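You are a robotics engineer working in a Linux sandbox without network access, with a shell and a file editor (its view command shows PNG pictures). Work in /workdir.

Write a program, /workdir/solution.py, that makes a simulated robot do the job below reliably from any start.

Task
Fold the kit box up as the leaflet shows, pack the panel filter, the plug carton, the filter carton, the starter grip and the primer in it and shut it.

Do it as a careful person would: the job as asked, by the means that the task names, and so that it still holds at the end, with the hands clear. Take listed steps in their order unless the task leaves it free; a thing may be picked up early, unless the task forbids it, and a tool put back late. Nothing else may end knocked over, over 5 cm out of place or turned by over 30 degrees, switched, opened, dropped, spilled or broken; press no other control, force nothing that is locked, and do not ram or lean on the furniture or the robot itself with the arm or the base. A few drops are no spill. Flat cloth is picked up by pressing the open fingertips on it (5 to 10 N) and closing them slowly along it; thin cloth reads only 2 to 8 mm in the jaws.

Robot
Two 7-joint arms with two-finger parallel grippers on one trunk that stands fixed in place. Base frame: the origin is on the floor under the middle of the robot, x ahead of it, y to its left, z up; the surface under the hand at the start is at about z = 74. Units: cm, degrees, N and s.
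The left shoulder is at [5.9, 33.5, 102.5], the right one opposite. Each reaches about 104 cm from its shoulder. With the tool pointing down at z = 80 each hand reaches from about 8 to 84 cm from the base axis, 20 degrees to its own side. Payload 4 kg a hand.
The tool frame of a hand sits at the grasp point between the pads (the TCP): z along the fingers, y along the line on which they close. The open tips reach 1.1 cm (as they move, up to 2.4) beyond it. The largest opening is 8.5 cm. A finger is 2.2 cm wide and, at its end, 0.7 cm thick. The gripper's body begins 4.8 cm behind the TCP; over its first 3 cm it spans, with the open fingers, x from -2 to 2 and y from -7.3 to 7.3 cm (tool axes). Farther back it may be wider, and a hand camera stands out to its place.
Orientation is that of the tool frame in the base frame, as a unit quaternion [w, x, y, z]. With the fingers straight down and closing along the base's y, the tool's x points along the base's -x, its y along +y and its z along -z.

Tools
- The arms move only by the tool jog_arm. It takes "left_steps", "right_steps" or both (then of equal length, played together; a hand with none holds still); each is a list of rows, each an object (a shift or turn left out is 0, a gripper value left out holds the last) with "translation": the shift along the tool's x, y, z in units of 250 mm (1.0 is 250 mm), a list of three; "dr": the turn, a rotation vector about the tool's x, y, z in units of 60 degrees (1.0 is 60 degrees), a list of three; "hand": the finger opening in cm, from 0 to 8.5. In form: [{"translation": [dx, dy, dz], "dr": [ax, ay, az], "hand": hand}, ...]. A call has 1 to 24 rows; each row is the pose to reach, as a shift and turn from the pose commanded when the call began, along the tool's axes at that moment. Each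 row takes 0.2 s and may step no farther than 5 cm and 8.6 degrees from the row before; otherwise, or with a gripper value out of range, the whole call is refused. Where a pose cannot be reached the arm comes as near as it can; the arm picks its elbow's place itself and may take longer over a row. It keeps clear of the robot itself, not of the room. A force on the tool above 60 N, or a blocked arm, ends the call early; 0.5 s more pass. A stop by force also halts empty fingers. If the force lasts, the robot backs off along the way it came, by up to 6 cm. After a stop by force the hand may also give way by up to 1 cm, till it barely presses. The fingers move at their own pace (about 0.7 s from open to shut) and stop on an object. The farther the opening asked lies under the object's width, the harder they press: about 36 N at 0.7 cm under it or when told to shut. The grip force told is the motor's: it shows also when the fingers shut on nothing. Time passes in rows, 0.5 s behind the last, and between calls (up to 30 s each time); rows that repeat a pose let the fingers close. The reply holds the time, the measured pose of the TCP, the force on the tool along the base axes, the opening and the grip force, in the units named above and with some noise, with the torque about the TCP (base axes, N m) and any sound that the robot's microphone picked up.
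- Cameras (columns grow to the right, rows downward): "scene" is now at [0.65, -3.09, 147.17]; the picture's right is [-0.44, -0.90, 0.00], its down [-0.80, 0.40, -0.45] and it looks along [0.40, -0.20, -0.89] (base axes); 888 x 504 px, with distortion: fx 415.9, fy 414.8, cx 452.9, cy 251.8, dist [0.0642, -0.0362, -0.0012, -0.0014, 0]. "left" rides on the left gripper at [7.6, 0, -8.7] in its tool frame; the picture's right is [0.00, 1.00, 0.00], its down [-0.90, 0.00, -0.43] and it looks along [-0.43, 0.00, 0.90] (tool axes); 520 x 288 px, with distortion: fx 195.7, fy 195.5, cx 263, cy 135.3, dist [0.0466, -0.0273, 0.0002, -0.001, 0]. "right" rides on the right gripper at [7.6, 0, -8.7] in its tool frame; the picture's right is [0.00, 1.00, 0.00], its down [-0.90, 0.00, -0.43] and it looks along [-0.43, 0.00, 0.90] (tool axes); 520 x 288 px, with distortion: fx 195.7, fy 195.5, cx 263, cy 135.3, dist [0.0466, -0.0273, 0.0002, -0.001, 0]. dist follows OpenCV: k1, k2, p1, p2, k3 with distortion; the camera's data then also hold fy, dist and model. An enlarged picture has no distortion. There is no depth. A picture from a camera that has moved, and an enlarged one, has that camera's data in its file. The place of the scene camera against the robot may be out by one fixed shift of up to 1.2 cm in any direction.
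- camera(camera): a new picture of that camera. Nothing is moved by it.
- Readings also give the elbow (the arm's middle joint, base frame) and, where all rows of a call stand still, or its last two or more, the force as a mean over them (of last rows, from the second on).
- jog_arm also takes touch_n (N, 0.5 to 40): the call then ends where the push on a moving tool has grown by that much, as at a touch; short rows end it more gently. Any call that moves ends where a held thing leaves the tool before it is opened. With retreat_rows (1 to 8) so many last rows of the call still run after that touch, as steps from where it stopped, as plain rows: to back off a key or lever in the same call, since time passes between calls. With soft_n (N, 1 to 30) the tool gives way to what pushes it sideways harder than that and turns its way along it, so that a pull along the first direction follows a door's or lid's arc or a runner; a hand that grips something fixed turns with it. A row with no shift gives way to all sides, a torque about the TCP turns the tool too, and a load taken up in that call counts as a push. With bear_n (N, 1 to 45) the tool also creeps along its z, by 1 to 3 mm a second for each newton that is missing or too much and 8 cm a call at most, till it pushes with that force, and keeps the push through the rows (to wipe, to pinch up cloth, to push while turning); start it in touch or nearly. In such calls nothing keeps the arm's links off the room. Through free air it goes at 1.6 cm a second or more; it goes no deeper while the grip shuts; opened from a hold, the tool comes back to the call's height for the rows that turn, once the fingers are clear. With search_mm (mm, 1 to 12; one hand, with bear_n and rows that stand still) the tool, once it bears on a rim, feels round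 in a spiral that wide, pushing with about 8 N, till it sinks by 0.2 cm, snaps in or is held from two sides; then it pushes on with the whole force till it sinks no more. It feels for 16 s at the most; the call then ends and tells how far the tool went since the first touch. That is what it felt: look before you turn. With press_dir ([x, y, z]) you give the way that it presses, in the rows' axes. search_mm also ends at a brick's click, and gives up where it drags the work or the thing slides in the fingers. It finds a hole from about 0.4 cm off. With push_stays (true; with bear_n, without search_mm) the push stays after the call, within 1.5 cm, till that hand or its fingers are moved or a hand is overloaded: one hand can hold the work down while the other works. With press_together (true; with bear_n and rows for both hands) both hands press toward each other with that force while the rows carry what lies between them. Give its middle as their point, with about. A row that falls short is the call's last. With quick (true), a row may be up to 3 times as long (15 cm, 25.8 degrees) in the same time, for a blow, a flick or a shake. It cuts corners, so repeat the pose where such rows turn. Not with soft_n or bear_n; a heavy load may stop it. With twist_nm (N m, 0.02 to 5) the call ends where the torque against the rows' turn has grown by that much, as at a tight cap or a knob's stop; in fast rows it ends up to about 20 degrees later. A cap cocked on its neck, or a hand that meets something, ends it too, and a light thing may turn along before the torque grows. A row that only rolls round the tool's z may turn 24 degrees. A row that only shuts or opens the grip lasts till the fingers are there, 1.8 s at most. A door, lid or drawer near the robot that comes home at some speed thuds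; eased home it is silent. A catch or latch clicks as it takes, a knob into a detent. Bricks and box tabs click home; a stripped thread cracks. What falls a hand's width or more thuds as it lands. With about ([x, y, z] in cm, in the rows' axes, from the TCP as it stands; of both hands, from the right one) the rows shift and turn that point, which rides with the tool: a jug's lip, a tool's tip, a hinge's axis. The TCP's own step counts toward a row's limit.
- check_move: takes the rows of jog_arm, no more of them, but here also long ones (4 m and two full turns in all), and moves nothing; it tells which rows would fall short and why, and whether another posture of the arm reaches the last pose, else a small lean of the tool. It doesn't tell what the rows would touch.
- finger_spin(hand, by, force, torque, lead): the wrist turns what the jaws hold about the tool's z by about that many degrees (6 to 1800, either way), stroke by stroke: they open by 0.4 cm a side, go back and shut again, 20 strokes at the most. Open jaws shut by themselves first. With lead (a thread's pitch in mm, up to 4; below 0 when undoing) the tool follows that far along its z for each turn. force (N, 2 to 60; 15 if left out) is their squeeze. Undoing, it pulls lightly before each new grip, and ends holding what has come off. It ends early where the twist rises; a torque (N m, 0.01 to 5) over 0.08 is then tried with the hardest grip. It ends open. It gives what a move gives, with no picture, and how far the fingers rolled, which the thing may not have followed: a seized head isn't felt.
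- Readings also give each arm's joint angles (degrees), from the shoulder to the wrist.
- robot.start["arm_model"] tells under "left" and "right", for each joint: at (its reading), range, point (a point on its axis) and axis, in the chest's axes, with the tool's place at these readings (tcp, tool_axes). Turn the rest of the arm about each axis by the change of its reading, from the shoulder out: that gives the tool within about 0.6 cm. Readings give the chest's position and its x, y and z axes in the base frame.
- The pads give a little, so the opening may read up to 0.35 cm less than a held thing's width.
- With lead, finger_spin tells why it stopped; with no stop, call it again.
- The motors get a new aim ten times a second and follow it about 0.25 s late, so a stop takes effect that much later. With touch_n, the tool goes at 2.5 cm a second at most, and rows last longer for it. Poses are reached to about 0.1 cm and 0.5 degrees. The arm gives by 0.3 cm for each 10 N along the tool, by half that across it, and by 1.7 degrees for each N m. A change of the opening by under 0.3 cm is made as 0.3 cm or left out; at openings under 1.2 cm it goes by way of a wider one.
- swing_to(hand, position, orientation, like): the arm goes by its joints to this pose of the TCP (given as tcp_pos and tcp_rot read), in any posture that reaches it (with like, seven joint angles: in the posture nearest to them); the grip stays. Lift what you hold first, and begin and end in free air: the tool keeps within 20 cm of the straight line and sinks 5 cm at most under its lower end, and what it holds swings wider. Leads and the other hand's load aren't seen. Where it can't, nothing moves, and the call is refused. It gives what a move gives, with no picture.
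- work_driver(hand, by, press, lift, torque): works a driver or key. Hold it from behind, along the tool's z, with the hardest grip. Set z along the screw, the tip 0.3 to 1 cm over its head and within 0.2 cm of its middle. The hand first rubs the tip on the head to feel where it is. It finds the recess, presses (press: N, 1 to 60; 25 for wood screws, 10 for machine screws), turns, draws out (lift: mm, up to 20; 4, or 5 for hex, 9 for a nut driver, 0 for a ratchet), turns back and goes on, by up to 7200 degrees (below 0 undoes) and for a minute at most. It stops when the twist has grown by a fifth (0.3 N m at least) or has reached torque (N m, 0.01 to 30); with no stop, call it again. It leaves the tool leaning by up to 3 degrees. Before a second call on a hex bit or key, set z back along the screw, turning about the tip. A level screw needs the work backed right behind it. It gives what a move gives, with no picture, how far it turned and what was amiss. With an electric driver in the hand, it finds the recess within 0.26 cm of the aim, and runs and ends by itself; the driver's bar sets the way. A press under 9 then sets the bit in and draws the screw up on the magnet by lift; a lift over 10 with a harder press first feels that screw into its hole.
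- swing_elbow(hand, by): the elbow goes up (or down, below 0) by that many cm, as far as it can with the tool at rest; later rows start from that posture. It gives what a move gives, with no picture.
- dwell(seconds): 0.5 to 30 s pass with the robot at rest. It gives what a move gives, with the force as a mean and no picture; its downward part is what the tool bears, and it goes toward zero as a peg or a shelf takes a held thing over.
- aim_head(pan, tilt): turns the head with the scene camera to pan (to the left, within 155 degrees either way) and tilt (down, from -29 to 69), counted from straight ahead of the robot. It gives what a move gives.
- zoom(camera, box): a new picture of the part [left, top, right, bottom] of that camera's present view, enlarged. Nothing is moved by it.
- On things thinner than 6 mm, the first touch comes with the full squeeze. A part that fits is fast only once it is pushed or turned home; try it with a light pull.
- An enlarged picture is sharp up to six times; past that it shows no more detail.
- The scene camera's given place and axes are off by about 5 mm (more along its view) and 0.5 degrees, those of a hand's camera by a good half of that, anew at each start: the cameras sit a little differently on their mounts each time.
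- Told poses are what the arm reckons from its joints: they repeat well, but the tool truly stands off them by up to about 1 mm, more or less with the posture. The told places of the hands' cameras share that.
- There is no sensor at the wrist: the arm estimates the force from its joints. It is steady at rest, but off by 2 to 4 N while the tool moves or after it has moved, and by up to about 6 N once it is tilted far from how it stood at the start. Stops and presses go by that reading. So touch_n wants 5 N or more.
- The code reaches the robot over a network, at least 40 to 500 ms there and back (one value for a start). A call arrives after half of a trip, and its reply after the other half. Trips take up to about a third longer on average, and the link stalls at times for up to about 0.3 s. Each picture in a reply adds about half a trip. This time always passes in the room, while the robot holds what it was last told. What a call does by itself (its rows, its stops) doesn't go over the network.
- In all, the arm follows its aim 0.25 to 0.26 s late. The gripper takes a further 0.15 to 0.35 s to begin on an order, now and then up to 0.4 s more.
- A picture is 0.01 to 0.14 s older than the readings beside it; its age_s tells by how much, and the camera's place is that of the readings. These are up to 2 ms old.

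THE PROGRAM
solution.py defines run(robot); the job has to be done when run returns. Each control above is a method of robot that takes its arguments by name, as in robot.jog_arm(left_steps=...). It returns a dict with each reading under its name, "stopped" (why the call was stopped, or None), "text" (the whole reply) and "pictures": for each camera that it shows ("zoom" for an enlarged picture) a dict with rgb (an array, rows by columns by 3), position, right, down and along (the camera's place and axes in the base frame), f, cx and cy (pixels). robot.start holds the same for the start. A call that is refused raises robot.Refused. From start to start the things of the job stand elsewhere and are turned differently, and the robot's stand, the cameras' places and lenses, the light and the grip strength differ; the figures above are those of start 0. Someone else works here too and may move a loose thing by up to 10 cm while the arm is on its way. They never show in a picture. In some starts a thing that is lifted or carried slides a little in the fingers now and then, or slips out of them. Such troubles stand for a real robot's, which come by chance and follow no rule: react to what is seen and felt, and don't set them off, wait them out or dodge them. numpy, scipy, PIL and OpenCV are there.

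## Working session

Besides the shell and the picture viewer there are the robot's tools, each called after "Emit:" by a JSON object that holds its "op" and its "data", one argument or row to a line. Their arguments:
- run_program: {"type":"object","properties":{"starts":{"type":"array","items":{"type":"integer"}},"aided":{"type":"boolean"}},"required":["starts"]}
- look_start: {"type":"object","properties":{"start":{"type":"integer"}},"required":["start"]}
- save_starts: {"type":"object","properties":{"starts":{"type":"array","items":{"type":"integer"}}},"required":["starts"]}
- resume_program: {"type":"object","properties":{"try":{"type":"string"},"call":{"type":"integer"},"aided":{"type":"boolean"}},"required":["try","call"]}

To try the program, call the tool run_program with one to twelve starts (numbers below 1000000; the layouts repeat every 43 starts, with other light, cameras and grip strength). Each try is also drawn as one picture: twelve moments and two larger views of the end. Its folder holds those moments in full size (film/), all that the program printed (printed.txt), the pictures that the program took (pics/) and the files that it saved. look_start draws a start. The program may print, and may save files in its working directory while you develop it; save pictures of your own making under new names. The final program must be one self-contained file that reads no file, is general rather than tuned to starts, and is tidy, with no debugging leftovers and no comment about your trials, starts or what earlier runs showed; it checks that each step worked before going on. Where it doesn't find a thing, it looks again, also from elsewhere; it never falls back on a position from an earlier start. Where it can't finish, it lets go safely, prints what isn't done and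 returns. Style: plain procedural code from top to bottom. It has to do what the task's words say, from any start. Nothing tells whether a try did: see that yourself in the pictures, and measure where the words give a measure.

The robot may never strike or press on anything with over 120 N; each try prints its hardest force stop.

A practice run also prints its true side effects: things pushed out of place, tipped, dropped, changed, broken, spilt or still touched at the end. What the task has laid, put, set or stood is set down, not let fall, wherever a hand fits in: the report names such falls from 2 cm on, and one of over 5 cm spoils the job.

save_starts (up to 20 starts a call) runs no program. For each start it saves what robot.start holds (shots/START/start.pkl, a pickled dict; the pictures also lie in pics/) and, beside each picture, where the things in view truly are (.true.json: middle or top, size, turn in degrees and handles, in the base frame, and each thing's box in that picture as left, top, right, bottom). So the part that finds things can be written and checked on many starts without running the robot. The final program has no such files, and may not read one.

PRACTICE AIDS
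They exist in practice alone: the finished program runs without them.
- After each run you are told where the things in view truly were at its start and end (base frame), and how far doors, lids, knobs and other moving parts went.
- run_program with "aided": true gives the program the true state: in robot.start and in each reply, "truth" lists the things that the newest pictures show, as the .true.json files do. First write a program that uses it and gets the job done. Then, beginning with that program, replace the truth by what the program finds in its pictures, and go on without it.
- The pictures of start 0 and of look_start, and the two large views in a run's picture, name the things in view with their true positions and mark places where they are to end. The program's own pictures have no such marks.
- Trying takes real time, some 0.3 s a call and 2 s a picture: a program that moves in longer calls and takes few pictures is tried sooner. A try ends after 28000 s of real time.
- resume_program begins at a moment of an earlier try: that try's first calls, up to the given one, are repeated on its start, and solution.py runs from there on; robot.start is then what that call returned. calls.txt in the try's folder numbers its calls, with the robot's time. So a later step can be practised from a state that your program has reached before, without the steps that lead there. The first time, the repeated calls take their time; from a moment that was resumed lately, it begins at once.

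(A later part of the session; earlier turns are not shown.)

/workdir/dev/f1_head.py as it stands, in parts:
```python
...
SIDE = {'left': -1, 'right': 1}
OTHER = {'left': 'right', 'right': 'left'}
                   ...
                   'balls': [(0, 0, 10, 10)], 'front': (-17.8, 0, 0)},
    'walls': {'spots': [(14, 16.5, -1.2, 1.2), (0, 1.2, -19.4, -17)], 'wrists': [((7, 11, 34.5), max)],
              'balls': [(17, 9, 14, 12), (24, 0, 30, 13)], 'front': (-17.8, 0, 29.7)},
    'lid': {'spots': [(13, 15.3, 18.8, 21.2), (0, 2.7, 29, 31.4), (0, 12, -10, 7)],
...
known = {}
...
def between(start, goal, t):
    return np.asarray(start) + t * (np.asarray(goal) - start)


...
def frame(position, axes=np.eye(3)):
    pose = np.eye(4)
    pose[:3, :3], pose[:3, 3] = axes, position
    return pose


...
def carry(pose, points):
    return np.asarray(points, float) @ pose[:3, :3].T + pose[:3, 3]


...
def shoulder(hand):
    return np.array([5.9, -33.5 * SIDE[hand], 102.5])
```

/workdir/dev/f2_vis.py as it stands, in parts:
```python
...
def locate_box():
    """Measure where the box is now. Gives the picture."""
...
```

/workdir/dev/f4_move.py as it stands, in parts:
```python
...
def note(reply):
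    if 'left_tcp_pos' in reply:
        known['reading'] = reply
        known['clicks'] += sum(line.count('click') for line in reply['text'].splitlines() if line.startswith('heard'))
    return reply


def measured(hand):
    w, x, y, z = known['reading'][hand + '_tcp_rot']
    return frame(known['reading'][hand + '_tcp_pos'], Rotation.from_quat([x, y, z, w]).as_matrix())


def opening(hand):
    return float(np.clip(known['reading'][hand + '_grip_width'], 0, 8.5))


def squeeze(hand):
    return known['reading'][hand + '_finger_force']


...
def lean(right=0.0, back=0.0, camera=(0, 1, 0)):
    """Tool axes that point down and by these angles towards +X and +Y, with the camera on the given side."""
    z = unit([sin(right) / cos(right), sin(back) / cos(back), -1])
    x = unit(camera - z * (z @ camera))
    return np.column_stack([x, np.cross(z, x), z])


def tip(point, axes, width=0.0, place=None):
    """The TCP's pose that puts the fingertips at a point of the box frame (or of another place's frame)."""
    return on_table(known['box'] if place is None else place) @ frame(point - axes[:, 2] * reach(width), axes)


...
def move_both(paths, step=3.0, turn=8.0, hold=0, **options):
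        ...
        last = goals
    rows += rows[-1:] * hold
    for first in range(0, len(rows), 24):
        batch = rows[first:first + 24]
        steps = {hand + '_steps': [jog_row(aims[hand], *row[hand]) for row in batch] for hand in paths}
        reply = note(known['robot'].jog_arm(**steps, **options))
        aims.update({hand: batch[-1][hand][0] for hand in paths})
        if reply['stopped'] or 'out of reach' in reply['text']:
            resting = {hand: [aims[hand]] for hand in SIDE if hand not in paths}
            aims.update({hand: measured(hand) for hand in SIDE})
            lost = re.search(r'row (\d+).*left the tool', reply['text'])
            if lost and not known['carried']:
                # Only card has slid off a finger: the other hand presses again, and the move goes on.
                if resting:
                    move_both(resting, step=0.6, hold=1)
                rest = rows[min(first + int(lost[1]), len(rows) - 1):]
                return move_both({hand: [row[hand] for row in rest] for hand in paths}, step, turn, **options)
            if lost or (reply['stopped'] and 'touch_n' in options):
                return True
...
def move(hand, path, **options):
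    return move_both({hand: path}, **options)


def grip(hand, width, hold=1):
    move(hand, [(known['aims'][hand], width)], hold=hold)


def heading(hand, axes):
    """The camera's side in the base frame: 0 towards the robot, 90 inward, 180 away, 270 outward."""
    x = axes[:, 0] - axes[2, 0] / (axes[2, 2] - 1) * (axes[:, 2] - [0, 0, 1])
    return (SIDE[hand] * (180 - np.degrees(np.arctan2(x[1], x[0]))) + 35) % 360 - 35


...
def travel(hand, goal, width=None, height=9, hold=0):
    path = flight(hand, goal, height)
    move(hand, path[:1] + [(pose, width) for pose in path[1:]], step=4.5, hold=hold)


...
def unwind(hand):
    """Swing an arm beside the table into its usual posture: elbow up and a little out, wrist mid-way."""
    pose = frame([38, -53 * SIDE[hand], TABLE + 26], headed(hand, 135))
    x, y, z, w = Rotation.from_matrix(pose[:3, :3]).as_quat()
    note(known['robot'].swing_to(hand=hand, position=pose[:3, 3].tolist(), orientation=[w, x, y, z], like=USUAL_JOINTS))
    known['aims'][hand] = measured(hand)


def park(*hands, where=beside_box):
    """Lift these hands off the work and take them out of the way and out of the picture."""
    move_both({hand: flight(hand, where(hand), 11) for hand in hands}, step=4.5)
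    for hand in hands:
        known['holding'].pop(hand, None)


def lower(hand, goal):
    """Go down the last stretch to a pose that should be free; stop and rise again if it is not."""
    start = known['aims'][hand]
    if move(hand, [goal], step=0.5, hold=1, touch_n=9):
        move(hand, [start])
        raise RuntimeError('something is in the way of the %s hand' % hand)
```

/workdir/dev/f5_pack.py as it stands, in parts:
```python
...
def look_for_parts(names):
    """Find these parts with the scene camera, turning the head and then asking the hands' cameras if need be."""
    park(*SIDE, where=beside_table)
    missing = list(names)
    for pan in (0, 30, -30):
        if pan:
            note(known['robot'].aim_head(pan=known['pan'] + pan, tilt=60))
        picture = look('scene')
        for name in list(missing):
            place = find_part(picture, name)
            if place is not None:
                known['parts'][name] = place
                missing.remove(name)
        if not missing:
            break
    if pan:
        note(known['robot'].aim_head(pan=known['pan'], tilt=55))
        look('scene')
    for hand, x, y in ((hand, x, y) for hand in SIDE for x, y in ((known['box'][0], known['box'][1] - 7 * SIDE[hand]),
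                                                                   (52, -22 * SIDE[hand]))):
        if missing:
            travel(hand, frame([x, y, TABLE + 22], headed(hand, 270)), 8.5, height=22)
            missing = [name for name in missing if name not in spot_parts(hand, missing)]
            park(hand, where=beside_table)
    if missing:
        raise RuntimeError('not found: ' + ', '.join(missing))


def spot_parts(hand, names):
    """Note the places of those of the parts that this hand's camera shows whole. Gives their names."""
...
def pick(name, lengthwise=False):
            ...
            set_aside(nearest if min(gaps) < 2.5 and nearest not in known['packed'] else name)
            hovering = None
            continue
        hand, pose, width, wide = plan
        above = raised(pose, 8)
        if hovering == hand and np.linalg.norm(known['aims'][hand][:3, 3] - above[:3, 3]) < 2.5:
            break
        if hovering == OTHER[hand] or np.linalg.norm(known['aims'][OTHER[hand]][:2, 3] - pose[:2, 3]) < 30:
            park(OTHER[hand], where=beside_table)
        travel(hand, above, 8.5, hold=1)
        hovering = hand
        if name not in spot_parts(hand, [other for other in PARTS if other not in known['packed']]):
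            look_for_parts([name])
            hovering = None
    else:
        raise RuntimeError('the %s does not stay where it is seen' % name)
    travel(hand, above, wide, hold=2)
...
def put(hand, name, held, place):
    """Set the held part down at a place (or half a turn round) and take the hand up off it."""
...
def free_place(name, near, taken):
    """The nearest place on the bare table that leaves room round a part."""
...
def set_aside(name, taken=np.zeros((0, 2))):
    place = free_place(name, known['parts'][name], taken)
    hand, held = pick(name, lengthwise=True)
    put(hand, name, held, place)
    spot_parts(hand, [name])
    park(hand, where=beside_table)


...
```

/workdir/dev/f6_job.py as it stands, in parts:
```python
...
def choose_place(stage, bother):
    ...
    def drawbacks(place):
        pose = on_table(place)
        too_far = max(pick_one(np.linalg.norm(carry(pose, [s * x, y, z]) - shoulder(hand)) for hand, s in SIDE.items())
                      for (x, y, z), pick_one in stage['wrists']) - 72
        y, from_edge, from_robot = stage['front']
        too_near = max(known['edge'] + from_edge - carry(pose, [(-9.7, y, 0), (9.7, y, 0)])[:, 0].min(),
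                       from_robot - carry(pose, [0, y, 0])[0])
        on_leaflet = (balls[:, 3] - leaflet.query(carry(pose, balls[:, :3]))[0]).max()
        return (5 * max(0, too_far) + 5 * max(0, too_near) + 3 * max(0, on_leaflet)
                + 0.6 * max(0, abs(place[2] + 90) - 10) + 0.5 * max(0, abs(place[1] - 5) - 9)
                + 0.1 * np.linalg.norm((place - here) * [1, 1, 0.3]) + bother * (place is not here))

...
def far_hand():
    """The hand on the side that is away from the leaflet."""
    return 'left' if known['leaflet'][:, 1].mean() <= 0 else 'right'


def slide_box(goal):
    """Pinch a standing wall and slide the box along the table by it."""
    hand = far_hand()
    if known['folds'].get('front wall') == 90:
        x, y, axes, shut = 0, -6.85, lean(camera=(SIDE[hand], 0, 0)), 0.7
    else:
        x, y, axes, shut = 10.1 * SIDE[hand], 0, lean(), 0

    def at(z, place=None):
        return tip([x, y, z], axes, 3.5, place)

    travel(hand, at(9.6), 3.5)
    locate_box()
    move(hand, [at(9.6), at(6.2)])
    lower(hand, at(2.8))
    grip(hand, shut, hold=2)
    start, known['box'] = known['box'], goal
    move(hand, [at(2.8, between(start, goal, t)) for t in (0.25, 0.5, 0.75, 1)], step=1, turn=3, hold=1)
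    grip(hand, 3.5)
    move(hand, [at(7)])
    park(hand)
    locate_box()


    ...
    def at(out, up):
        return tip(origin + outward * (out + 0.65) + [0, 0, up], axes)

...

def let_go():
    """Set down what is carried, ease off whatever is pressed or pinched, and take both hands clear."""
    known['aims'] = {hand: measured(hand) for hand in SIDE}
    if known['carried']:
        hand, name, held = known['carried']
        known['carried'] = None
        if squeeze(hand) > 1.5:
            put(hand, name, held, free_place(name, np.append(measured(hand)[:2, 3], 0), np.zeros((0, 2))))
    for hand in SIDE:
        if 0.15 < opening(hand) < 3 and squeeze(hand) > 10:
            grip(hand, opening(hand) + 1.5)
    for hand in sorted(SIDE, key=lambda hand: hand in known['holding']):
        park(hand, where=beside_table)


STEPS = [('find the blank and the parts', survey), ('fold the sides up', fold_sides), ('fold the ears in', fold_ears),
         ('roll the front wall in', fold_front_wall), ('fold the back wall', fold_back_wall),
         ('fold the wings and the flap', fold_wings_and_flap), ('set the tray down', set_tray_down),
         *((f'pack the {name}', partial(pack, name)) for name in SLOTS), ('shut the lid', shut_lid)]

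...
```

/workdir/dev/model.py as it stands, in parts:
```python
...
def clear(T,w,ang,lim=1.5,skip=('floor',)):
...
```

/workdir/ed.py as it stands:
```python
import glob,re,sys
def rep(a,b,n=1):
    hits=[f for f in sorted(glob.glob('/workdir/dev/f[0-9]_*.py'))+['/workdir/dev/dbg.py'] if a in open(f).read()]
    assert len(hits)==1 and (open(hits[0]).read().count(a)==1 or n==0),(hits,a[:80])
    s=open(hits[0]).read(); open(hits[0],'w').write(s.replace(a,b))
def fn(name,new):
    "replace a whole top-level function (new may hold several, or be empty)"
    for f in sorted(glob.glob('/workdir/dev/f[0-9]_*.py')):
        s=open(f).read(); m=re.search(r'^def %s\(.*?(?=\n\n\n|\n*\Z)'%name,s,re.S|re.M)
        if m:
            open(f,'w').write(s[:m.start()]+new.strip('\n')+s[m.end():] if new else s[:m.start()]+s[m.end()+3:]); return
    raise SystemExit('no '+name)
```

```bash
cd /workdir && python3 - <<'E'
from ed import *
rep("""            resting = {hand: [aims[hand]] for hand in SIDE if hand not in paths}
            aims.update({hand: measured(hand) for hand in SIDE})
""","""            resting = {hand: [aims[hand]] for hand in SIDE if hand not in paths}
            aims.update({hand: measured(hand) for hand in (SIDE if reply['stopped'] else paths)})
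""")
rep("""def lower(hand, goal):""",'''def stow(*hands):
    """Park these hands beside the table, and bring an arm that has got twisted back to its usual posture."""
    park(*hands, where=beside_table)
    for hand in hands:
        joints = known['reading'][hand + '_joint angles']
        if abs(joints[2]) > 65 or abs(joints[4]) > 60 or joints[5] < 15:
            unwind(hand)


def lower(hand, goal):''')
rep("park(*SIDE, where=beside_table)\n    missing","stow(*SIDE)\n    missing")
rep("""            park(hand, where=beside_table)
    if missing:""","""            stow(hand)
    if missing:""")
rep("park(OTHER[hand], where=beside_table)","stow(OTHER[hand])")
rep("""    spot_parts(hand, [name])
    park(hand, where=beside_table)""","""    spot_parts(hand, [name])
    stow(hand)""")
fn('strain','''def wrist_strain(hand, wrist):
    """By how much a place of the wrist lies too far from the shoulder, too near it or too far across the chest."""
    distance = np.linalg.norm(wrist - shoulder(hand))
    across = SIDE[hand] * wrist[1] - max(0.0, wrist[0] - 26)
    return max(0.0, distance - 71.7, 26.5 - distance, across / 2)


def strain(hand, pose):
    """By how much a pose lies outside what the arm reaches with ease."""
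    wrist = carry(pose, [0, 0, -31])
    x, y, _ = wrist - shoulder(hand)
    last_joint = 183 - SIDE[hand] * np.degrees(np.arctan2(y, x)) - heading(hand, pose[:3, :3])
    return max(wrist_strain(hand, wrist), (abs(last_joint) - 145) / 5)''')
rep("""        too_far = max(pick_one(np.linalg.norm(carry(pose, [s * x, y, z]) - shoulder(hand)) for hand, s in SIDE.items())
                      for (x, y, z), pick_one in stage['wrists']) - 72
""","""        strained = max(pick_one(wrist_strain(hand, carry(pose, [s * x, y, z])) for hand, s in SIDE.items())
                       for (x, y, z), pick_one in stage['wrists'])
""")
rep("5 * max(0, too_far) + 5","5 * strained + 5")
rep("""'wrists': [((7, 11, 34.5), max)],
              'balls': [(17, 9, 14, 12), (24, 0, 30, 13)], 'front': (-17.8, 0, 29.7)},""","""
              'wrists': [((7, 11, 34.5), max), ((0, -26.2, 32), min)],
              'balls': [(17, 9, 14, 12), (24, 0, 30, 13)], 'front': (-17.8, 0, 34)},""")
rep("(0, 1.2, -19.4, -17)], \n","(0, 1.2, -19.4, -17)],\n")
fn('let_go','''def let_go():
    """Set down what is carried, ease off whatever is pressed or pinched, and take both hands clear."""
    if known['carried']:
        hand, name, held = known['carried']
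        if squeeze(hand) > 1.5:
            put(hand, name, held, free_place(name, np.append(measured(hand)[:2, 3], 0), np.zeros((0, 2))))
        known['carried'] = None
    for hand in SIDE:
        if 0.15 < opening(hand) < 3 and squeeze(hand) > 10:
            grip(hand, opening(hand) + 1.5)
    for hand in sorted(SIDE, key=lambda hand: hand in known['holding']):
        try:
            stow(hand)
        except RuntimeError:
            note(known['robot'].swing_elbow(hand=hand, by=20))
            known['aims'][hand] = measured(hand)
            move(hand, [known['aims'][hand] @ frame([0, 0, -3])])
            stow(hand)
        known['aims'][hand] = measured(hand)''')
rep("""    move(hand, [at(2.8, between(start, goal, t))""","""    if axes[1, 0] > 0.5:
        x -= 0.55 * SIDE[hand]
    move(hand, [at(2.8, between(start, goal, t))""")
E
sed -n '/^def slide_box/,/^def make_room/p' dev/f6_job.py; grep -n "PLACE\|LOC" runs/051_start4/log.txt | sed -n 1,40p | cut -c1-120 | grep -A2 PLACE; ./lg 051_start4 all | grep -n "slide_box" | head -12
```

```text
def slide_box(goal):
    """Pinch a standing wall and slide the box along the table by it."""
    hand = far_hand()
    if known['folds'].get('front wall') == 90:
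        x, y, axes, shut = 0, -6.85, lean(camera=(SIDE[hand], 0, 0)), 0.7
    else:
        x, y, axes, shut = 10.1 * SIDE[hand], 0, lean(), 0

    def at(z, place=None):
        return tip([x, y, z], axes, 3.5, place)

    travel(hand, at(9.6), 3.5)
    locate_box()
    move(hand, [at(9.6), at(6.2)])
    lower(hand, at(2.8))
    grip(hand, shut, hold=2)
    start, known['box'] = known['box'], goal
    if axes[1, 0] > 0.5:
        x -= 0.55 * SIDE[hand]
    move(hand, [at(2.8, between(start, goal, t)) for t in (0.25, 0.5, 0.75, 1)], step=1, turn=3, hold=1)
    grip(hand, 3.5)
    move(hand, [at(7)])
    park(hand)
    locate_box()


def make_room(stage):
14:18 PLACE [42.9, 16.9, -103.5] -> [42.9, 16.9, -103.5] [] edge 23.25
16:20 LOC [42.9, 16.9, -103.5] err[0.1, 0.0, 0.1] yaw-0.5 | 
21:25 LOC [42.9, 17.0, -103.5] err[0.1, 0.0, 0.1] yaw-0.5 | 
--
37:40 PLACE [42.8, 16.9, -103.5] -> [48.0, 14.0, -100.0] [] edge 23.25
39:42 LOC [42.8, 16.9, -103.5] err[0.1, 0.0, -0.0] yaw-0.5 | ls=80 lbe=-26 lfe=-26
47:50 LOC [48.1, 14.6, -100.3] err[0.1, -0.1, -0.0] yaw-0.3 | lfe=-26 ls=80 lbe=-26
--
52:53 PLACE [48.1, 14.7, -100.3] -> [48.0, 14.0, -100.0] [] edge 23.25
54:55 LOC [48.1, 14.7, -100.3] err[0.1, -0.0, -0.0] yaw-0.3 | ls=80 lbe=-26 lfe=-26
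62:63 LOC [48.1, 14.7, -100.2] err[0.1, -0.0, -0.0] yaw-0.2 | lfe=-26 ls=80 lbe=-26
--
66:66 PLACE [48.1, 14.7, -100.3] -> [48.1, 14.7, -100.3] [] edge 23.25
68:68 LOC [48.1, 14.7, -100.2] err[0.1, -0.0, -0.0] yaw-0.2 | ls=80 lbe=-26 lfe=-26
73:73 LOC [48.1, 14.7, -100.2] err[0.1, 0.0, 0.1] yaw-0.2 | ls=80 lbe=-26 lfe=-26
38:41    . slide_box/travel l[-10.2, 0, 9.5] F[1, 0, -0] w3.48/0
40:43    . make_room/slide_box l[-10.2, 0, 6.1] F[1, 1, -1] w3.48/0
41:44    . slide_box/lower l[-10.2, 0, 2.7] F[0, 0, 0] w3.48/0
42:45    . slide_box/grip l[-10.2, 0, 2.6] F[-0, -0, 0] w0.28/27
43:46    . make_room/slide_box l[-10.1, 0.1, 2.6] F[0, -0, -0] w0.28/27
44:47    . slide_box/grip l[-10.2, 0, 2.8] F[0, -0, -0] w3.48/0
45:48    . make_room/slide_box l[-10.2, 0.1, 7] F[1, -1, 0] w3.48/0
46:49    . slide_box/park l[-24.1, -6, 15.7] F[1, 1, 0] w3.48/0
53:54    . slide_box/travel l[-10.2, 0.1, 9.5] F[0, 0, -0] w3.48/0
55:56    . make_room/slide_box l[-10.2, -0, 6.1] F[0, -0, 0] w3.48/0
56:57    . slide_box/lower l[-10.2, 0, 2.7] F[-0, -0, -0] w3.48/0
57:58    . slide_box/grip l[-10.2, 0, 2.6] F[1, -1, 3] w0.28/27
```

```bash
cd /workdir && python3 - <<'E'
from ed import *
fn('slide_box','''def slide_box(goal):
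    """Pinch a standing wall and slide the box along the table by it."""
    hand = far_hand()
    if known['folds'].get('front wall') == 90:
        free = pinched = (0, -6.85)
        axes, shut = lean(camera=(SIDE[hand], 0, 0)), 0.7
    else:
        free, pinched = (10.1 * SIDE[hand], 0), (9.55 * SIDE[hand], 0)
        axes, shut = lean(), 0

    def at(z):
        return tip([*free, z], axes, 3.5)

    travel(hand, at(9.6), 3.5)
    locate_box()
    move(hand, [at(9.6), at(6.2)])
    lower(hand, at(2.8))
    grip(hand, shut, hold=2)
    start, known['box'] = known['box'], goal
    move(hand, [tip([*pinched, 2.8], axes, 3.5, between(start, goal, t)) for t in (0.25, 0.5, 0.75, 1)],
         step=1, turn=3, hold=1)
    move(hand, [(at(2.8), 3.5)], hold=3)
    move(hand, [at(7)])
    park(hand)
    locate_box()''')
E
./mk tries=3 && echo ok
```

```text
ok
```

```bash
cd /workdir && python3 - <<'E'
from ed import *
rep("""    move(hand, [(at(2.8), 3.5)], hold=3)
""","""    grip(hand, 3.5)
""")
E
./mk tries=3 && echo ok
```

```text
ok
```

Emit:
{"op": "run_program", "data": {
  "starts": [4,7,16,1,2,5],
  "aided": true
}}

```text
start 4: the program ran to its end; ended at 396 s after 182 calls; force stops 1, the hardest at 60 N; side effects: kit box front is still touched; kit box inner is still touched; kit box left side is still touched; picture: runs/052_start4/film.png
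truly, at the start (base frame, cm): kit box middle [42.8, 16.9, 74.1], turned -103.0 degrees; panel filter middle [47.4, 37.5, 75.0], turned -94.0 degrees; kit box inside top [42.9, 16.9, 74.3], turned -103.0 degrees; plug carton middle [35.9, 37.9, 75.1], turned 20.0 degrees; filter carton middle [32.8, -19.3, 75.1], turned 25.0 degrees; starter grip middle [47.7, -16.7, 74.9], turned -161.0 degrees; primer middle [76.7, 19.6, 75.1], turned 24.0 degrees; kit box right back ear middle [49.3, 3.0, 74.1], turned to 0.0 degrees (shut 90.0, open 0.0); kit box right side middle [40.0, 5.1, 74.1], turned to 0.0 degrees (shut 90.0, open 0.0); kit box right lid wing middle [58.7, 1.8, 74.1], turned to 0.0 degrees (shut 90.0, open 0.0); kit box right front ear middle [30.5, 7.4, 74.1], turned to -0.0 degrees (shut 90.0, open 0.0); kit box back wall middle [52.1, 14.7, 74.1], turned to -0.0 degrees (shut 90.0, open 0.0); kit box lid middle [61.0, 12.6, 74.1], turned to -0.0 degrees (shut 90.0, open 0.0); kit box left side middle [45.6, 28.7, 74.1], turned to 0.0 degrees (shut 90.0, open 0.0); kit box front wall middle [33.4, 19.2, 74.1], turned to -0.0 degrees (shut 90.0, open 0.0); kit box left front ear middle [36.1, 31.0, 74.1], turned to -0.0 degrees (shut 90.0, open 0.0)
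truly, at the end (base frame, cm): kit box middle [35.9, 46.8, 86.1], turned 179.0 degrees; kit box inside top [35.8, 46.6, 86.2], turned 179.0 degrees; filter carton middle [32.8, -19.3, 75.1], turned 25.0 degrees; starter grip middle [47.7, -16.7, 74.9], turned -161.0 degrees; primer middle [76.7, 19.6, 75.1], turned 24.0 degrees; kit box left front ear middle [40.5, 53.2, 92.2], turned to 89.8 degrees (shut 90.0, open 0.0); kit box left side middle [43.4, 46.4, 92.8], turned to 87.7 degrees (shut 90.0, open 0.0); kit box wall top middle [33.2, 53.0, 91.3], turned to 54.3 degrees (shut 90.0, open 0.0); kit box inner wall middle [34.3, 52.8, 89.3], turned to 119.3 degrees (shut 90.0, open 0.0); kit box front wall middle [34.4, 53.6, 89.0], turned to 90.3 degrees (shut 90.0, open 0.0); kit box left back ear middle [41.2, 39.3, 90.9], turned to 82.2 degrees (shut 90.0, open 0.0); kit box right front ear middle [28.4, 53.4, 85.9], turned to 89.8 degrees (shut 90.0, open 0.0); kit box back wall middle [36.3, 37.2, 85.1], turned to -1.8 degrees (shut 90.0, open 0.0); kit box right side middle [26.1, 46.6, 83.8], turned to 87.7 degrees (shut 90.0, open 0.0); kit box right back ear middle [27.5, 37.4, 83.4], turned to 24.9 degrees (shut 90.0, open 0.0); kit box left lid wing middle [46.6, 27.8, 88.9], turned to 0.0 degrees (shut 90.0, open 0.0)
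truly, parts that move: kit box right back ear turns from 90 (shut) to 0 (open) degrees: 0 at the start, -36.9 to 157.7 on the way, 24.9 at the end; kit box right side turns from 90 (shut) to 0 (open) degrees: 0 at the start, 0 to 149.8 on the way, 87.7 at the end; kit box right lid wing turns from 90 (shut) to 0 (open) degrees: 0 at the start, 0 to 0 on the way, 0 at the end; kit box right front ear turns from 90 (shut) to 0 (open) degrees: -0 at the start, -37 to 158 on the way, 89.8 at the end; kit box back wall turns from 90 (shut) to 0 (open) degrees: -0 at the start, -2.2 to 0.1 on the way, -1.8 at the end; kit box lid turns from 90 (shut) to 0 (open) degrees: -0 at the start, -0 to -0 on the way, -0 at the end; kit box left side turns from 90 (shut) to 0 (open) degrees: 0 at the start, 0 to 149 on the way, 87.7 at the end; kit box front wall turns from 90 (shut) to 0 (open) degrees: -0 at the start, -0 to 92.2 on the way, 90.3 at the end
167 Trouble on the way to roll the front wall in: stopped in row 3 (right hand): the force on the tool passed its limit at 60 N (the readings are from after the stop); the commanded pose is now the measured one.
175 Trouble on the way to roll the front wall in: the box is not seen as it should be.
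180 Trouble on the way to roll the front wall in: the box is not seen as it should be.
182 stopped by harness
182 end t=396

start 7: the program ran to its end; ended at 910 s after 434 calls; force stops 0; side effects: none; picture: runs/052_start7/film.png
truly, at the start (base frame, cm): kit box middle [47.8, 11.4, 74.1], turned -113.0 degrees; panel filter middle [62.1, 30.6, 75.0], turned -18.0 degrees; kit box inside top [47.9, 11.4, 74.3], turned -113.0 degrees; plug carton middle [27.4, 30.2, 75.1], turned -47.0 degrees; filter carton middle [49.0, -20.1, 75.1], turned 110.0 degrees; starter grip middle [35.3, -14.4, 74.9], turned 111.0 degrees; primer middle [51.1, 30.3, 75.1], turned 153.0 degrees; kit box right side middle [43.0, 0.3, 74.1], turned to 0.0 degrees (shut 90.0, open 0.0); kit box right front ear middle [34.1, 4.1, 74.1], turned to -0.0 degrees (shut 90.0, open 0.0); kit box left front ear middle [43.6, 26.4, 74.1], turned to -0.0 degrees (shut 90.0, open 0.0); kit box left side middle [52.5, 22.6, 74.1], turned to 0.0 degrees (shut 90.0, open 0.0); kit box right back ear middle [51.8, -3.4, 74.1], turned to 0.0 degrees (shut 90.0, open 0.0); kit box front wall middle [38.9, 15.2, 74.1], turned to -0.0 degrees (shut 90.0, open 0.0); kit box wall top middle [36.4, 16.3, 74.1], turned to -0.0 degrees (shut 90.0, open 0.0); kit box left back ear middle [61.3, 18.8, 74.1], turned to 0.0 degrees (shut 90.0, open 0.0); kit box inner wall middle [33.8, 17.4, 74.1], turned to -0.0 degrees (shut 90.0, open 0.0)
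truly, at the end (base frame, cm): kit box middle [38.7, 15.6, 74.1], turned -90.0 degrees; panel filter middle [37.3, 20.3, 75.3], turned 0.0 degrees; kit box inside top [38.8, 15.6, 74.3], turned -90.0 degrees; plug carton middle [42.5, 19.6, 75.4], turned -91.0 degrees; filter carton middle [36.8, 10.3, 75.4], turned 0.0 degrees; starter grip middle [41.8, 10.8, 75.2], turned 89.0 degrees; primer middle [37.1, 15.0, 75.4], turned 62.0 degrees; kit box left side middle [38.7, 25.3, 76.6], turned to 88.5 degrees (shut 90.0, open 0.0); kit box left lid wing middle [56.0, 24.7, 79.8], turned to 90.5 degrees (shut 90.0, open 0.0); kit box left back ear middle [45.9, 22.5, 76.7], turned to 81.4 degrees (shut 90.0, open 0.0); kit box wall top middle [31.8, 15.6, 79.1], turned to 74.2 degrees (shut 90.0, open 0.0); kit box inner wall middle [32.2, 15.6, 76.8], turned to 104.6 degrees (shut 90.0, open 0.0); kit box front wall middle [31.5, 15.6, 76.6], turned to 89.7 degrees (shut 90.0, open 0.0); kit box back wall middle [48.3, 15.5, 74.5], turned to 8.7 degrees (shut 90.0, open 0.0); leaflet middle [79.2, -34.7, 87.3], turned -97.0 degrees; kit box lid middle [56.6, 15.5, 78.0], turned to 19.1 degrees (shut 90.0, open 0.0)
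truly, parts that move: kit box right side turns from 90 (shut) to 0 (open) degrees: 0 at the start, 0 to 149.6 on the way, 88.5 at the end; kit box right front ear turns from 90 (shut) to 0 (open) degrees: -0 at the start, -36.6 to 157.3 on the way, 89.6 at the end; kit box left front ear turns from 90 (shut) to 0 (open) degrees: -0 at the start, -28.1 to 158.5 on the way, 89.6 at the end; kit box left side turns from 90 (shut) to 0 (open) degrees: 0 at the start, 0 to 147.3 on the way, 88.5 at the end; kit box right back ear turns from 90 (shut) to 0 (open) degrees: 0 at the start, -36.5 to 156.2 on the way, 81.1 at the end; kit box front wall turns from 90 (shut) to 0 (open) degrees: -0 at the start, -0 to 91.7 on the way, 89.7 at the end; kit box wall top turns from 90 (shut) to 0 (open) degrees: -0 at the start, -0 to 79.9 on the way, 74.2 at the end; kit box left back ear turns from 90 (shut) to 0 (open) degrees: 0 at the start, -28.1 to 156.5 on the way, 81.4 at the end
291 Trouble on the way to pack the starter grip: the starter grip does not lie in its place.
391 Trouble on the way to shut the lid: a pose is out of reach.
395 Trouble letting go: a pose is out of reach.
413 Trouble on the way to shut the lid: the box is not seen as it should be.
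432 Trouble on the way to shut the lid: the box is not seen as it should be.
434 stopped by harness
434 end t=910

start 16: the program ran to its end; ended at 864 s after 411 calls; force stops 0; side effects: none; picture: runs/052_start16/film.png
truly, at the start (base frame, cm): kit box middle [43.1, -1.0, 74.1], turned -91.0 degrees; panel filter middle [27.9, 20.7, 75.0], turned -103.0 degrees; kit box inside top [43.3, -1.0, 74.3], turned -91.0 degrees; plug carton middle [43.9, 34.2, 75.1], turned 138.0 degrees; filter carton middle [32.5, -26.0, 75.1], turned 100.0 degrees; starter grip middle [43.6, -21.8, 74.9], turned 120.0 degrees; primer middle [63.9, 19.1, 75.1], turned 60.0 degrees; kit box right back ear middle [52.4, -13.3, 74.1], turned to 0.0 degrees (shut 90.0, open 0.0); kit box right side middle [42.8, -13.1, 74.1], turned to 0.0 degrees (shut 90.0, open 0.0); kit box right lid wing middle [61.8, -12.5, 74.1], turned to 0.0 degrees (shut 90.0, open 0.0); kit box back wall middle [52.7, -1.2, 74.1], turned to -0.0 degrees (shut 90.0, open 0.0); kit box lid middle [61.8, -1.5, 74.1], turned to 0.0 degrees (shut 90.0, open 0.0); kit box right front ear middle [33.1, -12.9, 74.1], turned to -0.0 degrees (shut 90.0, open 0.0); kit box lid flap middle [70.5, -1.7, 74.1], turned to 0.0 degrees (shut 90.0, open 0.0); kit box front wall middle [33.5, -0.8, 74.1], turned to -0.0 degrees (shut 90.0, open 0.0); kit box left side middle [43.4, 11.1, 74.1], turned to 0.0 degrees (shut 90.0, open 0.0)
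truly, at the end (base frame, cm): kit box middle [44.0, -4.1, 74.1], turned -101.0 degrees; kit box inside top [44.2, -4.1, 74.3], turned -101.0 degrees; kit box right side middle [42.2, -13.6, 76.6], turned to 89.7 degrees (shut 90.0, open 0.0); kit box right lid wing middle [42.7, -13.3, 76.9], turned to 89.2 degrees (shut 90.0, open 0.0); kit box left side middle [45.9, 5.4, 76.6], turned to 89.7 degrees (shut 90.0, open 0.0); kit box left lid wing middle [46.3, 4.8, 76.9], turned to 89.4 degrees (shut 90.0, open 0.0); kit box right front ear middle [36.0, -9.4, 76.6], turned to 89.6 degrees (shut 90.0, open 0.0); kit box left front ear middle [38.6, 3.8, 76.6], turned to 89.6 degrees (shut 90.0, open 0.0); kit box right back ear middle [49.4, -12.2, 76.6], turned to 89.7 degrees (shut 90.0, open 0.0); kit box left back ear middle [52.1, 1.3, 76.6], turned to 89.7 degrees (shut 90.0, open 0.0); kit box wall top middle [37.3, -2.8, 79.2], turned to 72.4 degrees (shut 90.0, open 0.0); kit box lid middle [44.7, -4.2, 78.7], turned to 95.1 degrees (shut 90.0, open 0.0); kit box inner wall middle [37.7, -2.9, 76.8], turned to 106.4 degrees (shut 90.0, open 0.0); kit box front wall middle [37.0, -2.7, 76.6], turned to 89.7 degrees (shut 90.0, open 0.0); kit box lid flap middle [38.1, -2.9, 76.4], turned to 84.6 degrees (shut 90.0, open 0.0); kit box back wall middle [51.2, -5.5, 76.6], turned to 87.6 degrees (shut 90.0, open 0.0)
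truly, parts that move: kit box right back ear turns from 90 (shut) to 0 (open) degrees: 0 at the start, -37.9 to 158 on the way, 89.7 at the end; kit box right side turns from 90 (shut) to 0 (open) degrees: 0 at the start, 0 to 150 on the way, 89.7 at the end; kit box right lid wing turns from 90 (shut) to 0 (open) degrees: 0 at the start, 0 to 169.5 on the way, 89.2 at the end; kit box back wall turns from 90 (shut) to 0 (open) degrees: -0 at the start, -0 to 90.5 on the way, 87.6 at the end; kit box lid turns from 90 (shut) to 0 (open) degrees: 0 at the start, -0.1 to 95.1 on the way, 95.1 at the end; kit box right front ear turns from 90 (shut) to 0 (open) degrees: -0 at the start, -37.9 to 157.2 on the way, 89.6 at the end; kit box lid flap turns from 90 (shut) to 0 (open) degrees: 0 at the start, 0 to 101.9 on the way, 84.6 at the end; kit box front wall turns from 90 (shut) to 0 (open) degrees: -0 at the start, -0 to 91 on the way, 89.7 at the end
168 Trouble on the way to roll the front wall in: the tabs have not clicked home.
411 The kit box is folded, packed and shut.
411 end t=861

start 1: the program ran to its end; ended at 777 s after 382 calls; force stops 0; side effects: none; picture: runs/052_start1/film.png
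truly, at the start (base frame, cm): kit box middle [46.1, 0.9, 74.1], turned -82.0 degrees; panel filter middle [51.6, 23.2, 75.0], turned 106.0 degrees; kit box inside top [46.3, 0.9, 74.3], turned -82.0 degrees; plug carton middle [74.6, 29.0, 75.1], turned -123.0 degrees; filter carton middle [54.5, -21.9, 75.1], turned -43.0 degrees; starter grip middle [35.8, -23.8, 74.9], turned -128.0 degrees; primer middle [44.3, 25.3, 75.1], turned -82.0 degrees; kit box left back ear middle [54.0, 14.1, 74.1], turned to 0.0 degrees (shut 90.0, open 0.0); kit box right back ear middle [57.2, -9.9, 74.1], turned to 0.0 degrees (shut 90.0, open 0.0); kit box right side middle [47.7, -11.1, 74.1], turned to 0.0 degrees (shut 90.0, open 0.0); kit box left lid wing middle [63.5, 14.3, 74.1], turned to 0.0 degrees (shut 90.0, open 0.0); kit box left side middle [44.5, 12.9, 74.1], turned to 0.0 degrees (shut 90.0, open 0.0); kit box right lid wing middle [66.4, -7.6, 74.1], turned to 0.0 degrees (shut 90.0, open 0.0); kit box right front ear middle [38.1, -12.4, 74.1], turned to -0.0 degrees (shut 90.0, open 0.0); kit box back wall middle [55.7, 2.1, 74.1], turned to -0.0 degrees (shut 90.0, open 0.0); kit box lid middle [64.7, 3.3, 74.1], turned to -0.0 degrees (shut 90.0, open 0.0)
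truly, at the end (base frame, cm): kit box middle [44.4, 4.2, 74.1], turned -78.0 degrees; panel filter middle [41.9, 8.3, 75.3], turned -168.0 degrees; kit box inside top [44.5, 4.2, 74.3], turned -78.0 degrees; plug carton middle [47.1, 8.8, 75.4], turned -78.0 degrees; filter carton middle [43.5, -1.4, 75.4], turned 12.0 degrees; starter grip middle [48.4, 0.5, 75.2], turned -78.0 degrees; primer middle [42.9, 2.9, 75.4], turned -159.0 degrees; kit box left side middle [42.4, 13.6, 76.6], turned to 89.5 degrees (shut 90.0, open 0.0); kit box left lid wing middle [42.9, 13.3, 77.0], turned to 89.2 degrees (shut 90.0, open 0.0); kit box right side middle [46.4, -5.3, 76.6], turned to 89.5 degrees (shut 90.0, open 0.0); kit box right lid wing middle [46.7, -4.8, 77.0], turned to 89.3 degrees (shut 90.0, open 0.0); kit box right front ear middle [39.1, -3.8, 76.6], turned to 89.6 degrees (shut 90.0, open 0.0); kit box left front ear middle [36.3, 9.4, 76.6], turned to 89.6 degrees (shut 90.0, open 0.0); kit box left back ear middle [49.6, 12.4, 76.6], turned to 89.8 degrees (shut 90.0, open 0.0); kit box right back ear middle [52.5, -1.2, 76.6], turned to 89.8 degrees (shut 90.0, open 0.0); kit box wall top middle [37.7, 2.8, 79.1], turned to 74.1 degrees (shut 90.0, open 0.0)
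truly, parts that move: kit box left back ear turns from 90 (shut) to 0 (open) degrees: 0 at the start, -34.9 to 156.8 on the way, 89.8 at the end; kit box right back ear turns from 90 (shut) to 0 (open) degrees: 0 at the start, -35 to 156.5 on the way, 89.8 at the end; kit box right side turns from 90 (shut) to 0 (open) degrees: 0 at the start, 0 to 149.2 on the way, 89.5 at the end; kit box left lid wing turns from 90 (shut) to 0 (open) degrees: 0 at the start, 0 to 168.3 on the way, 89.2 at the end; kit box left side turns from 90 (shut) to 0 (open) degrees: 0 at the start, 0 to 149.2 on the way, 89.5 at the end; kit box right lid wing turns from 90 (shut) to 0 (open) degrees: 0 at the start, 0 to 169.9 on the way, 89.3 at the end; kit box right front ear turns from 90 (shut) to 0 (open) degrees: -0 at the start, -35 to 158.3 on the way, 89.6 at the end; kit box back wall turns from 90 (shut) to 0 (open) degrees: -0 at the start, -0 to 90.5 on the way, 87 at the end
382 The kit box is folded, packed and shut.
382 end t=774

start 2: the program ran to its end; ended at 344 s after 161 calls; force stops 0; side effects: none; picture: runs/052_start2/film.png
truly, at the start (base frame, cm): kit box middle [54.0, 11.9, 74.1], turned -84.0 degrees; panel filter middle [49.1, 41.2, 75.0], turned 125.0 degrees; kit box inside top [54.1, 11.9, 74.3], turned -84.0 degrees; plug carton middle [34.1, 39.3, 75.1], turned -94.0 degrees; filter carton middle [62.7, -11.9, 75.1], turned 114.0 degrees; starter grip middle [44.2, -11.7, 74.9], turned -49.0 degrees; primer middle [66.0, 34.6, 75.1], turned -49.0 degrees; kit box right front ear middle [45.4, -1.1, 74.1], turned to -0.0 degrees (shut 90.0, open 0.0); kit box inner wall middle [38.9, 10.4, 74.1], turned to -0.0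 degrees (shut 90.0, open 0.0); kit box wall top middle [41.6, 10.7, 74.1], turned to -0.0 degrees (shut 90.0, open 0.0); kit box front wall middle [44.4, 11.0, 74.1], turned to -0.0 degrees (shut 90.0, open 0.0); kit box right side middle [55.1, -0.2, 74.1], turned to 0.0 degrees (shut 90.0, open 0.0); kit box left front ear middle [43.1, 23.0, 74.1], turned to -0.0 degrees (shut 90.0, open 0.0); kit box left side middle [52.8, 24.0, 74.1], turned to 0.0 degrees (shut 90.0, open 0.0); kit box right back ear middle [64.7, 0.8, 74.1], turned to 0.0 degrees (shut 90.0, open 0.0); kit box left back ear middle [62.3, 24.9, 74.1], turned to 0.0 degrees (shut 90.0, open 0.0)
truly, at the end (base frame, cm): kit box middle [49.1, 8.9, 74.2], turned -34.0 degrees; panel filter middle [49.1, 41.2, 75.0], turned 125.0 degrees; kit box inside top [49.2, 9.1, 74.3], turned -34.0 degrees; plug carton middle [34.1, 39.3, 75.1], turned -94.0 degrees; filter carton middle [62.7, -11.9, 75.1], turned 114.0 degrees; starter grip middle [44.1, -11.8, 74.9], turned -46.0 degrees; primer middle [62.8, 38.4, 75.1], turned -155.0 degrees; kit box left lid wing middle [50.5, 30.9, 74.2], turned to 0.0 degrees (shut 90.0, open 0.0); kit box lid flap middle [64.3, 31.7, 74.1], turned to 0.0 degrees (shut 90.0, open 0.0); kit box left back ear middle [46.9, 19.1, 77.1], turned to 81.4 degrees (shut 90.0, open 0.0); kit box lid middle [59.5, 24.5, 74.2], turned to -0.0 degrees (shut 90.0, open 0.0); kit box left side middle [40.6, 14.6, 76.6], turned to 77.2 degrees (shut 90.0, open 0.0); leaflet middle [77.9, -34.1, 87.3], turned -92.0 degrees; kit box back wall middle [54.5, 16.9, 74.2], turned to 0.0 degrees (shut 90.0, open 0.0)
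truly, parts that move: kit box right front ear turns from 90 (shut) to 0 (open) degrees: -0 at the start, -31.8 to 155.8 on the way, 80 at the end; kit box inner wall turns from 90 (shut) to 0 (open) degrees: -0 at the start, -0 to -0 on the way, -0 at the end; kit box wall top turns from 90 (shut) to 0 (open) degrees: -0 at the start, -0 to 0.1 on the way, 0.1 at the end; kit box front wall turns from 90 (shut) to 0 (open) degrees: -0 at the start, -0 to -0 on the way, 0 at the end; kit box right side turns from 90 (shut) to 0 (open) degrees: 0 at the start, 0 to 148.4 on the way, 77.3 at the end; kit box left front ear turns from 90 (shut) to 0 (open) degrees: -0 at the start, -39.5 to 153.7 on the way, 78.5 at the end; kit box left side turns from 90 (shut) to 0 (open) degrees: 0 at the start, 0 to 150.5 on the way, 77.2 at the end; kit box right back ear turns from 90 (shut) to 0 (open) degrees: 0 at the start, -31.7 to 0 on the way, -18 at the end
100 Trouble on the way to fold the ears in: the left ears do not stay in.
141 Trouble on the way to fold the ears in: a pose is out of reach.
159 Trouble on the way to fold the ears in: a pose is out of reach.
161 stopped by harness
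161 end t=344

start 5: the program ran to its end; ended at 757 s after 367 calls; force stops 0; side effects: none; picture: runs/052_start5/film.png
truly, at the start (base frame, cm): kit box middle [47.2, 8.2, 74.1], turned -81.0 degrees; panel filter middle [50.3, 31.0, 75.0], turned 139.0 degrees; kit box inside top [47.4, 8.2, 74.3], turned -81.0 degrees; plug carton middle [41.3, 30.8, 75.1], turned -113.0 degrees; filter carton middle [47.8, -18.4, 75.1], turned -59.0 degrees; starter grip middle [43.0, -29.0, 74.9], turned -49.0 degrees; primer middle [32.8, 34.6, 75.1], turned -155.0 degrees; kit box left back ear middle [54.8, 21.6, 74.1], turned to 0.0 degrees (shut 90.0, open 0.0); kit box left side middle [45.3, 20.1, 74.1], turned to 0.0 degrees (shut 90.0, open 0.0); kit box left lid wing middle [64.3, 22.1, 74.1], turned to 0.0 degrees (shut 90.0, open 0.0); kit box left front ear middle [35.7, 18.6, 74.1], turned to -0.0 degrees (shut 90.0, open 0.0); kit box back wall middle [56.7, 9.7, 74.1], turned to -0.0 degrees (shut 90.0, open 0.0); kit box right side middle [49.2, -3.8, 74.1], turned to 0.0 degrees (shut 90.0, open 0.0); kit box right front ear middle [39.5, -5.3, 74.1], turned to -0.0 degrees (shut 90.0, open 0.0); kit box lid middle [65.7, 11.1, 74.1], turned to -0.0 degrees (shut 90.0, open 0.0); kit box right back ear middle [58.6, -2.3, 74.1], turned to 0.0 degrees (shut 90.0, open 0.0)
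truly, at the end (base frame, cm): kit box middle [44.9, 9.8, 74.1], turned -77.0 degrees; panel filter middle [42.4, 13.8, 75.3], turned -167.0 degrees; kit box inside top [45.0, 9.8, 74.3], turned -77.0 degrees; plug carton middle [47.5, 14.4, 75.4], turned -77.0 degrees; filter carton middle [44.0, 4.2, 75.4], turned -168.0 degrees; starter grip middle [48.9, 6.2, 75.2], turned -77.0 degrees; primer middle [43.5, 8.5, 75.4], turned 128.0 degrees; kit box left side middle [42.8, 19.2, 76.6], turned to 89.8 degrees (shut 90.0, open 0.0); kit box left lid wing middle [43.3, 18.9, 77.0], turned to 89.4 degrees (shut 90.0, open 0.0); kit box right side middle [47.0, 0.3, 76.6], turned to 89.4 degrees (shut 90.0, open 0.0); kit box right lid wing middle [47.3, 0.9, 77.0], turned to 89.6 degrees (shut 90.0, open 0.0); kit box right front ear middle [39.7, 1.7, 76.6], turned to 89.6 degrees (shut 90.0, open 0.0); kit box left front ear middle [36.7, 14.8, 76.6], turned to 89.6 degrees (shut 90.0, open 0.0); kit box left back ear middle [50.1, 18.0, 76.6], turned to 89.4 degrees (shut 90.0, open 0.0); kit box right back ear middle [53.1, 4.5, 76.6], turned to 89.7 degrees (shut 90.0, open 0.0); kit box wall top middle [38.2, 8.3, 79.1], turned to 77.1 degrees (shut 90.0, open 0.0)
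truly, parts that move: kit box left back ear turns from 90 (shut) to 0 (open) degrees: 0 at the start, -47.6 to 156.2 on the way, 89.4 at the end; kit box left side turns from 90 (shut) to 0 (open) degrees: 0 at the start, 0 to 152.8 on the way, 89.8 at the end; kit box left lid wing turns from 90 (shut) to 0 (open) degrees: 0 at the start, 0 to 170 on the way, 89.4 at the end; kit box left front ear turns from 90 (shut) to 0 (open) degrees: -0 at the start, -47.6 to 158.5 on the way, 89.6 at the end; kit box back wall turns from 90 (shut) to 0 (open) degrees: -0 at the start, -0.9 to 90.5 on the way, 88.5 at the end; kit box right side turns from 90 (shut) to 0 (open) degrees: 0 at the start, 0 to 149.7 on the way, 89.4 at the end; kit box right front ear turns from 90 (shut) to 0 (open) degrees: -0 at the start, -36.7 to 157.7 on the way, 89.6 at the end; kit box lid turns from 90 (shut) to 0 (open) degrees: -0 at the start, -0.1 to 93.8 on the way, 93.8 at the end
367 The kit box is folded, packed and shut.
367 end t=755
```

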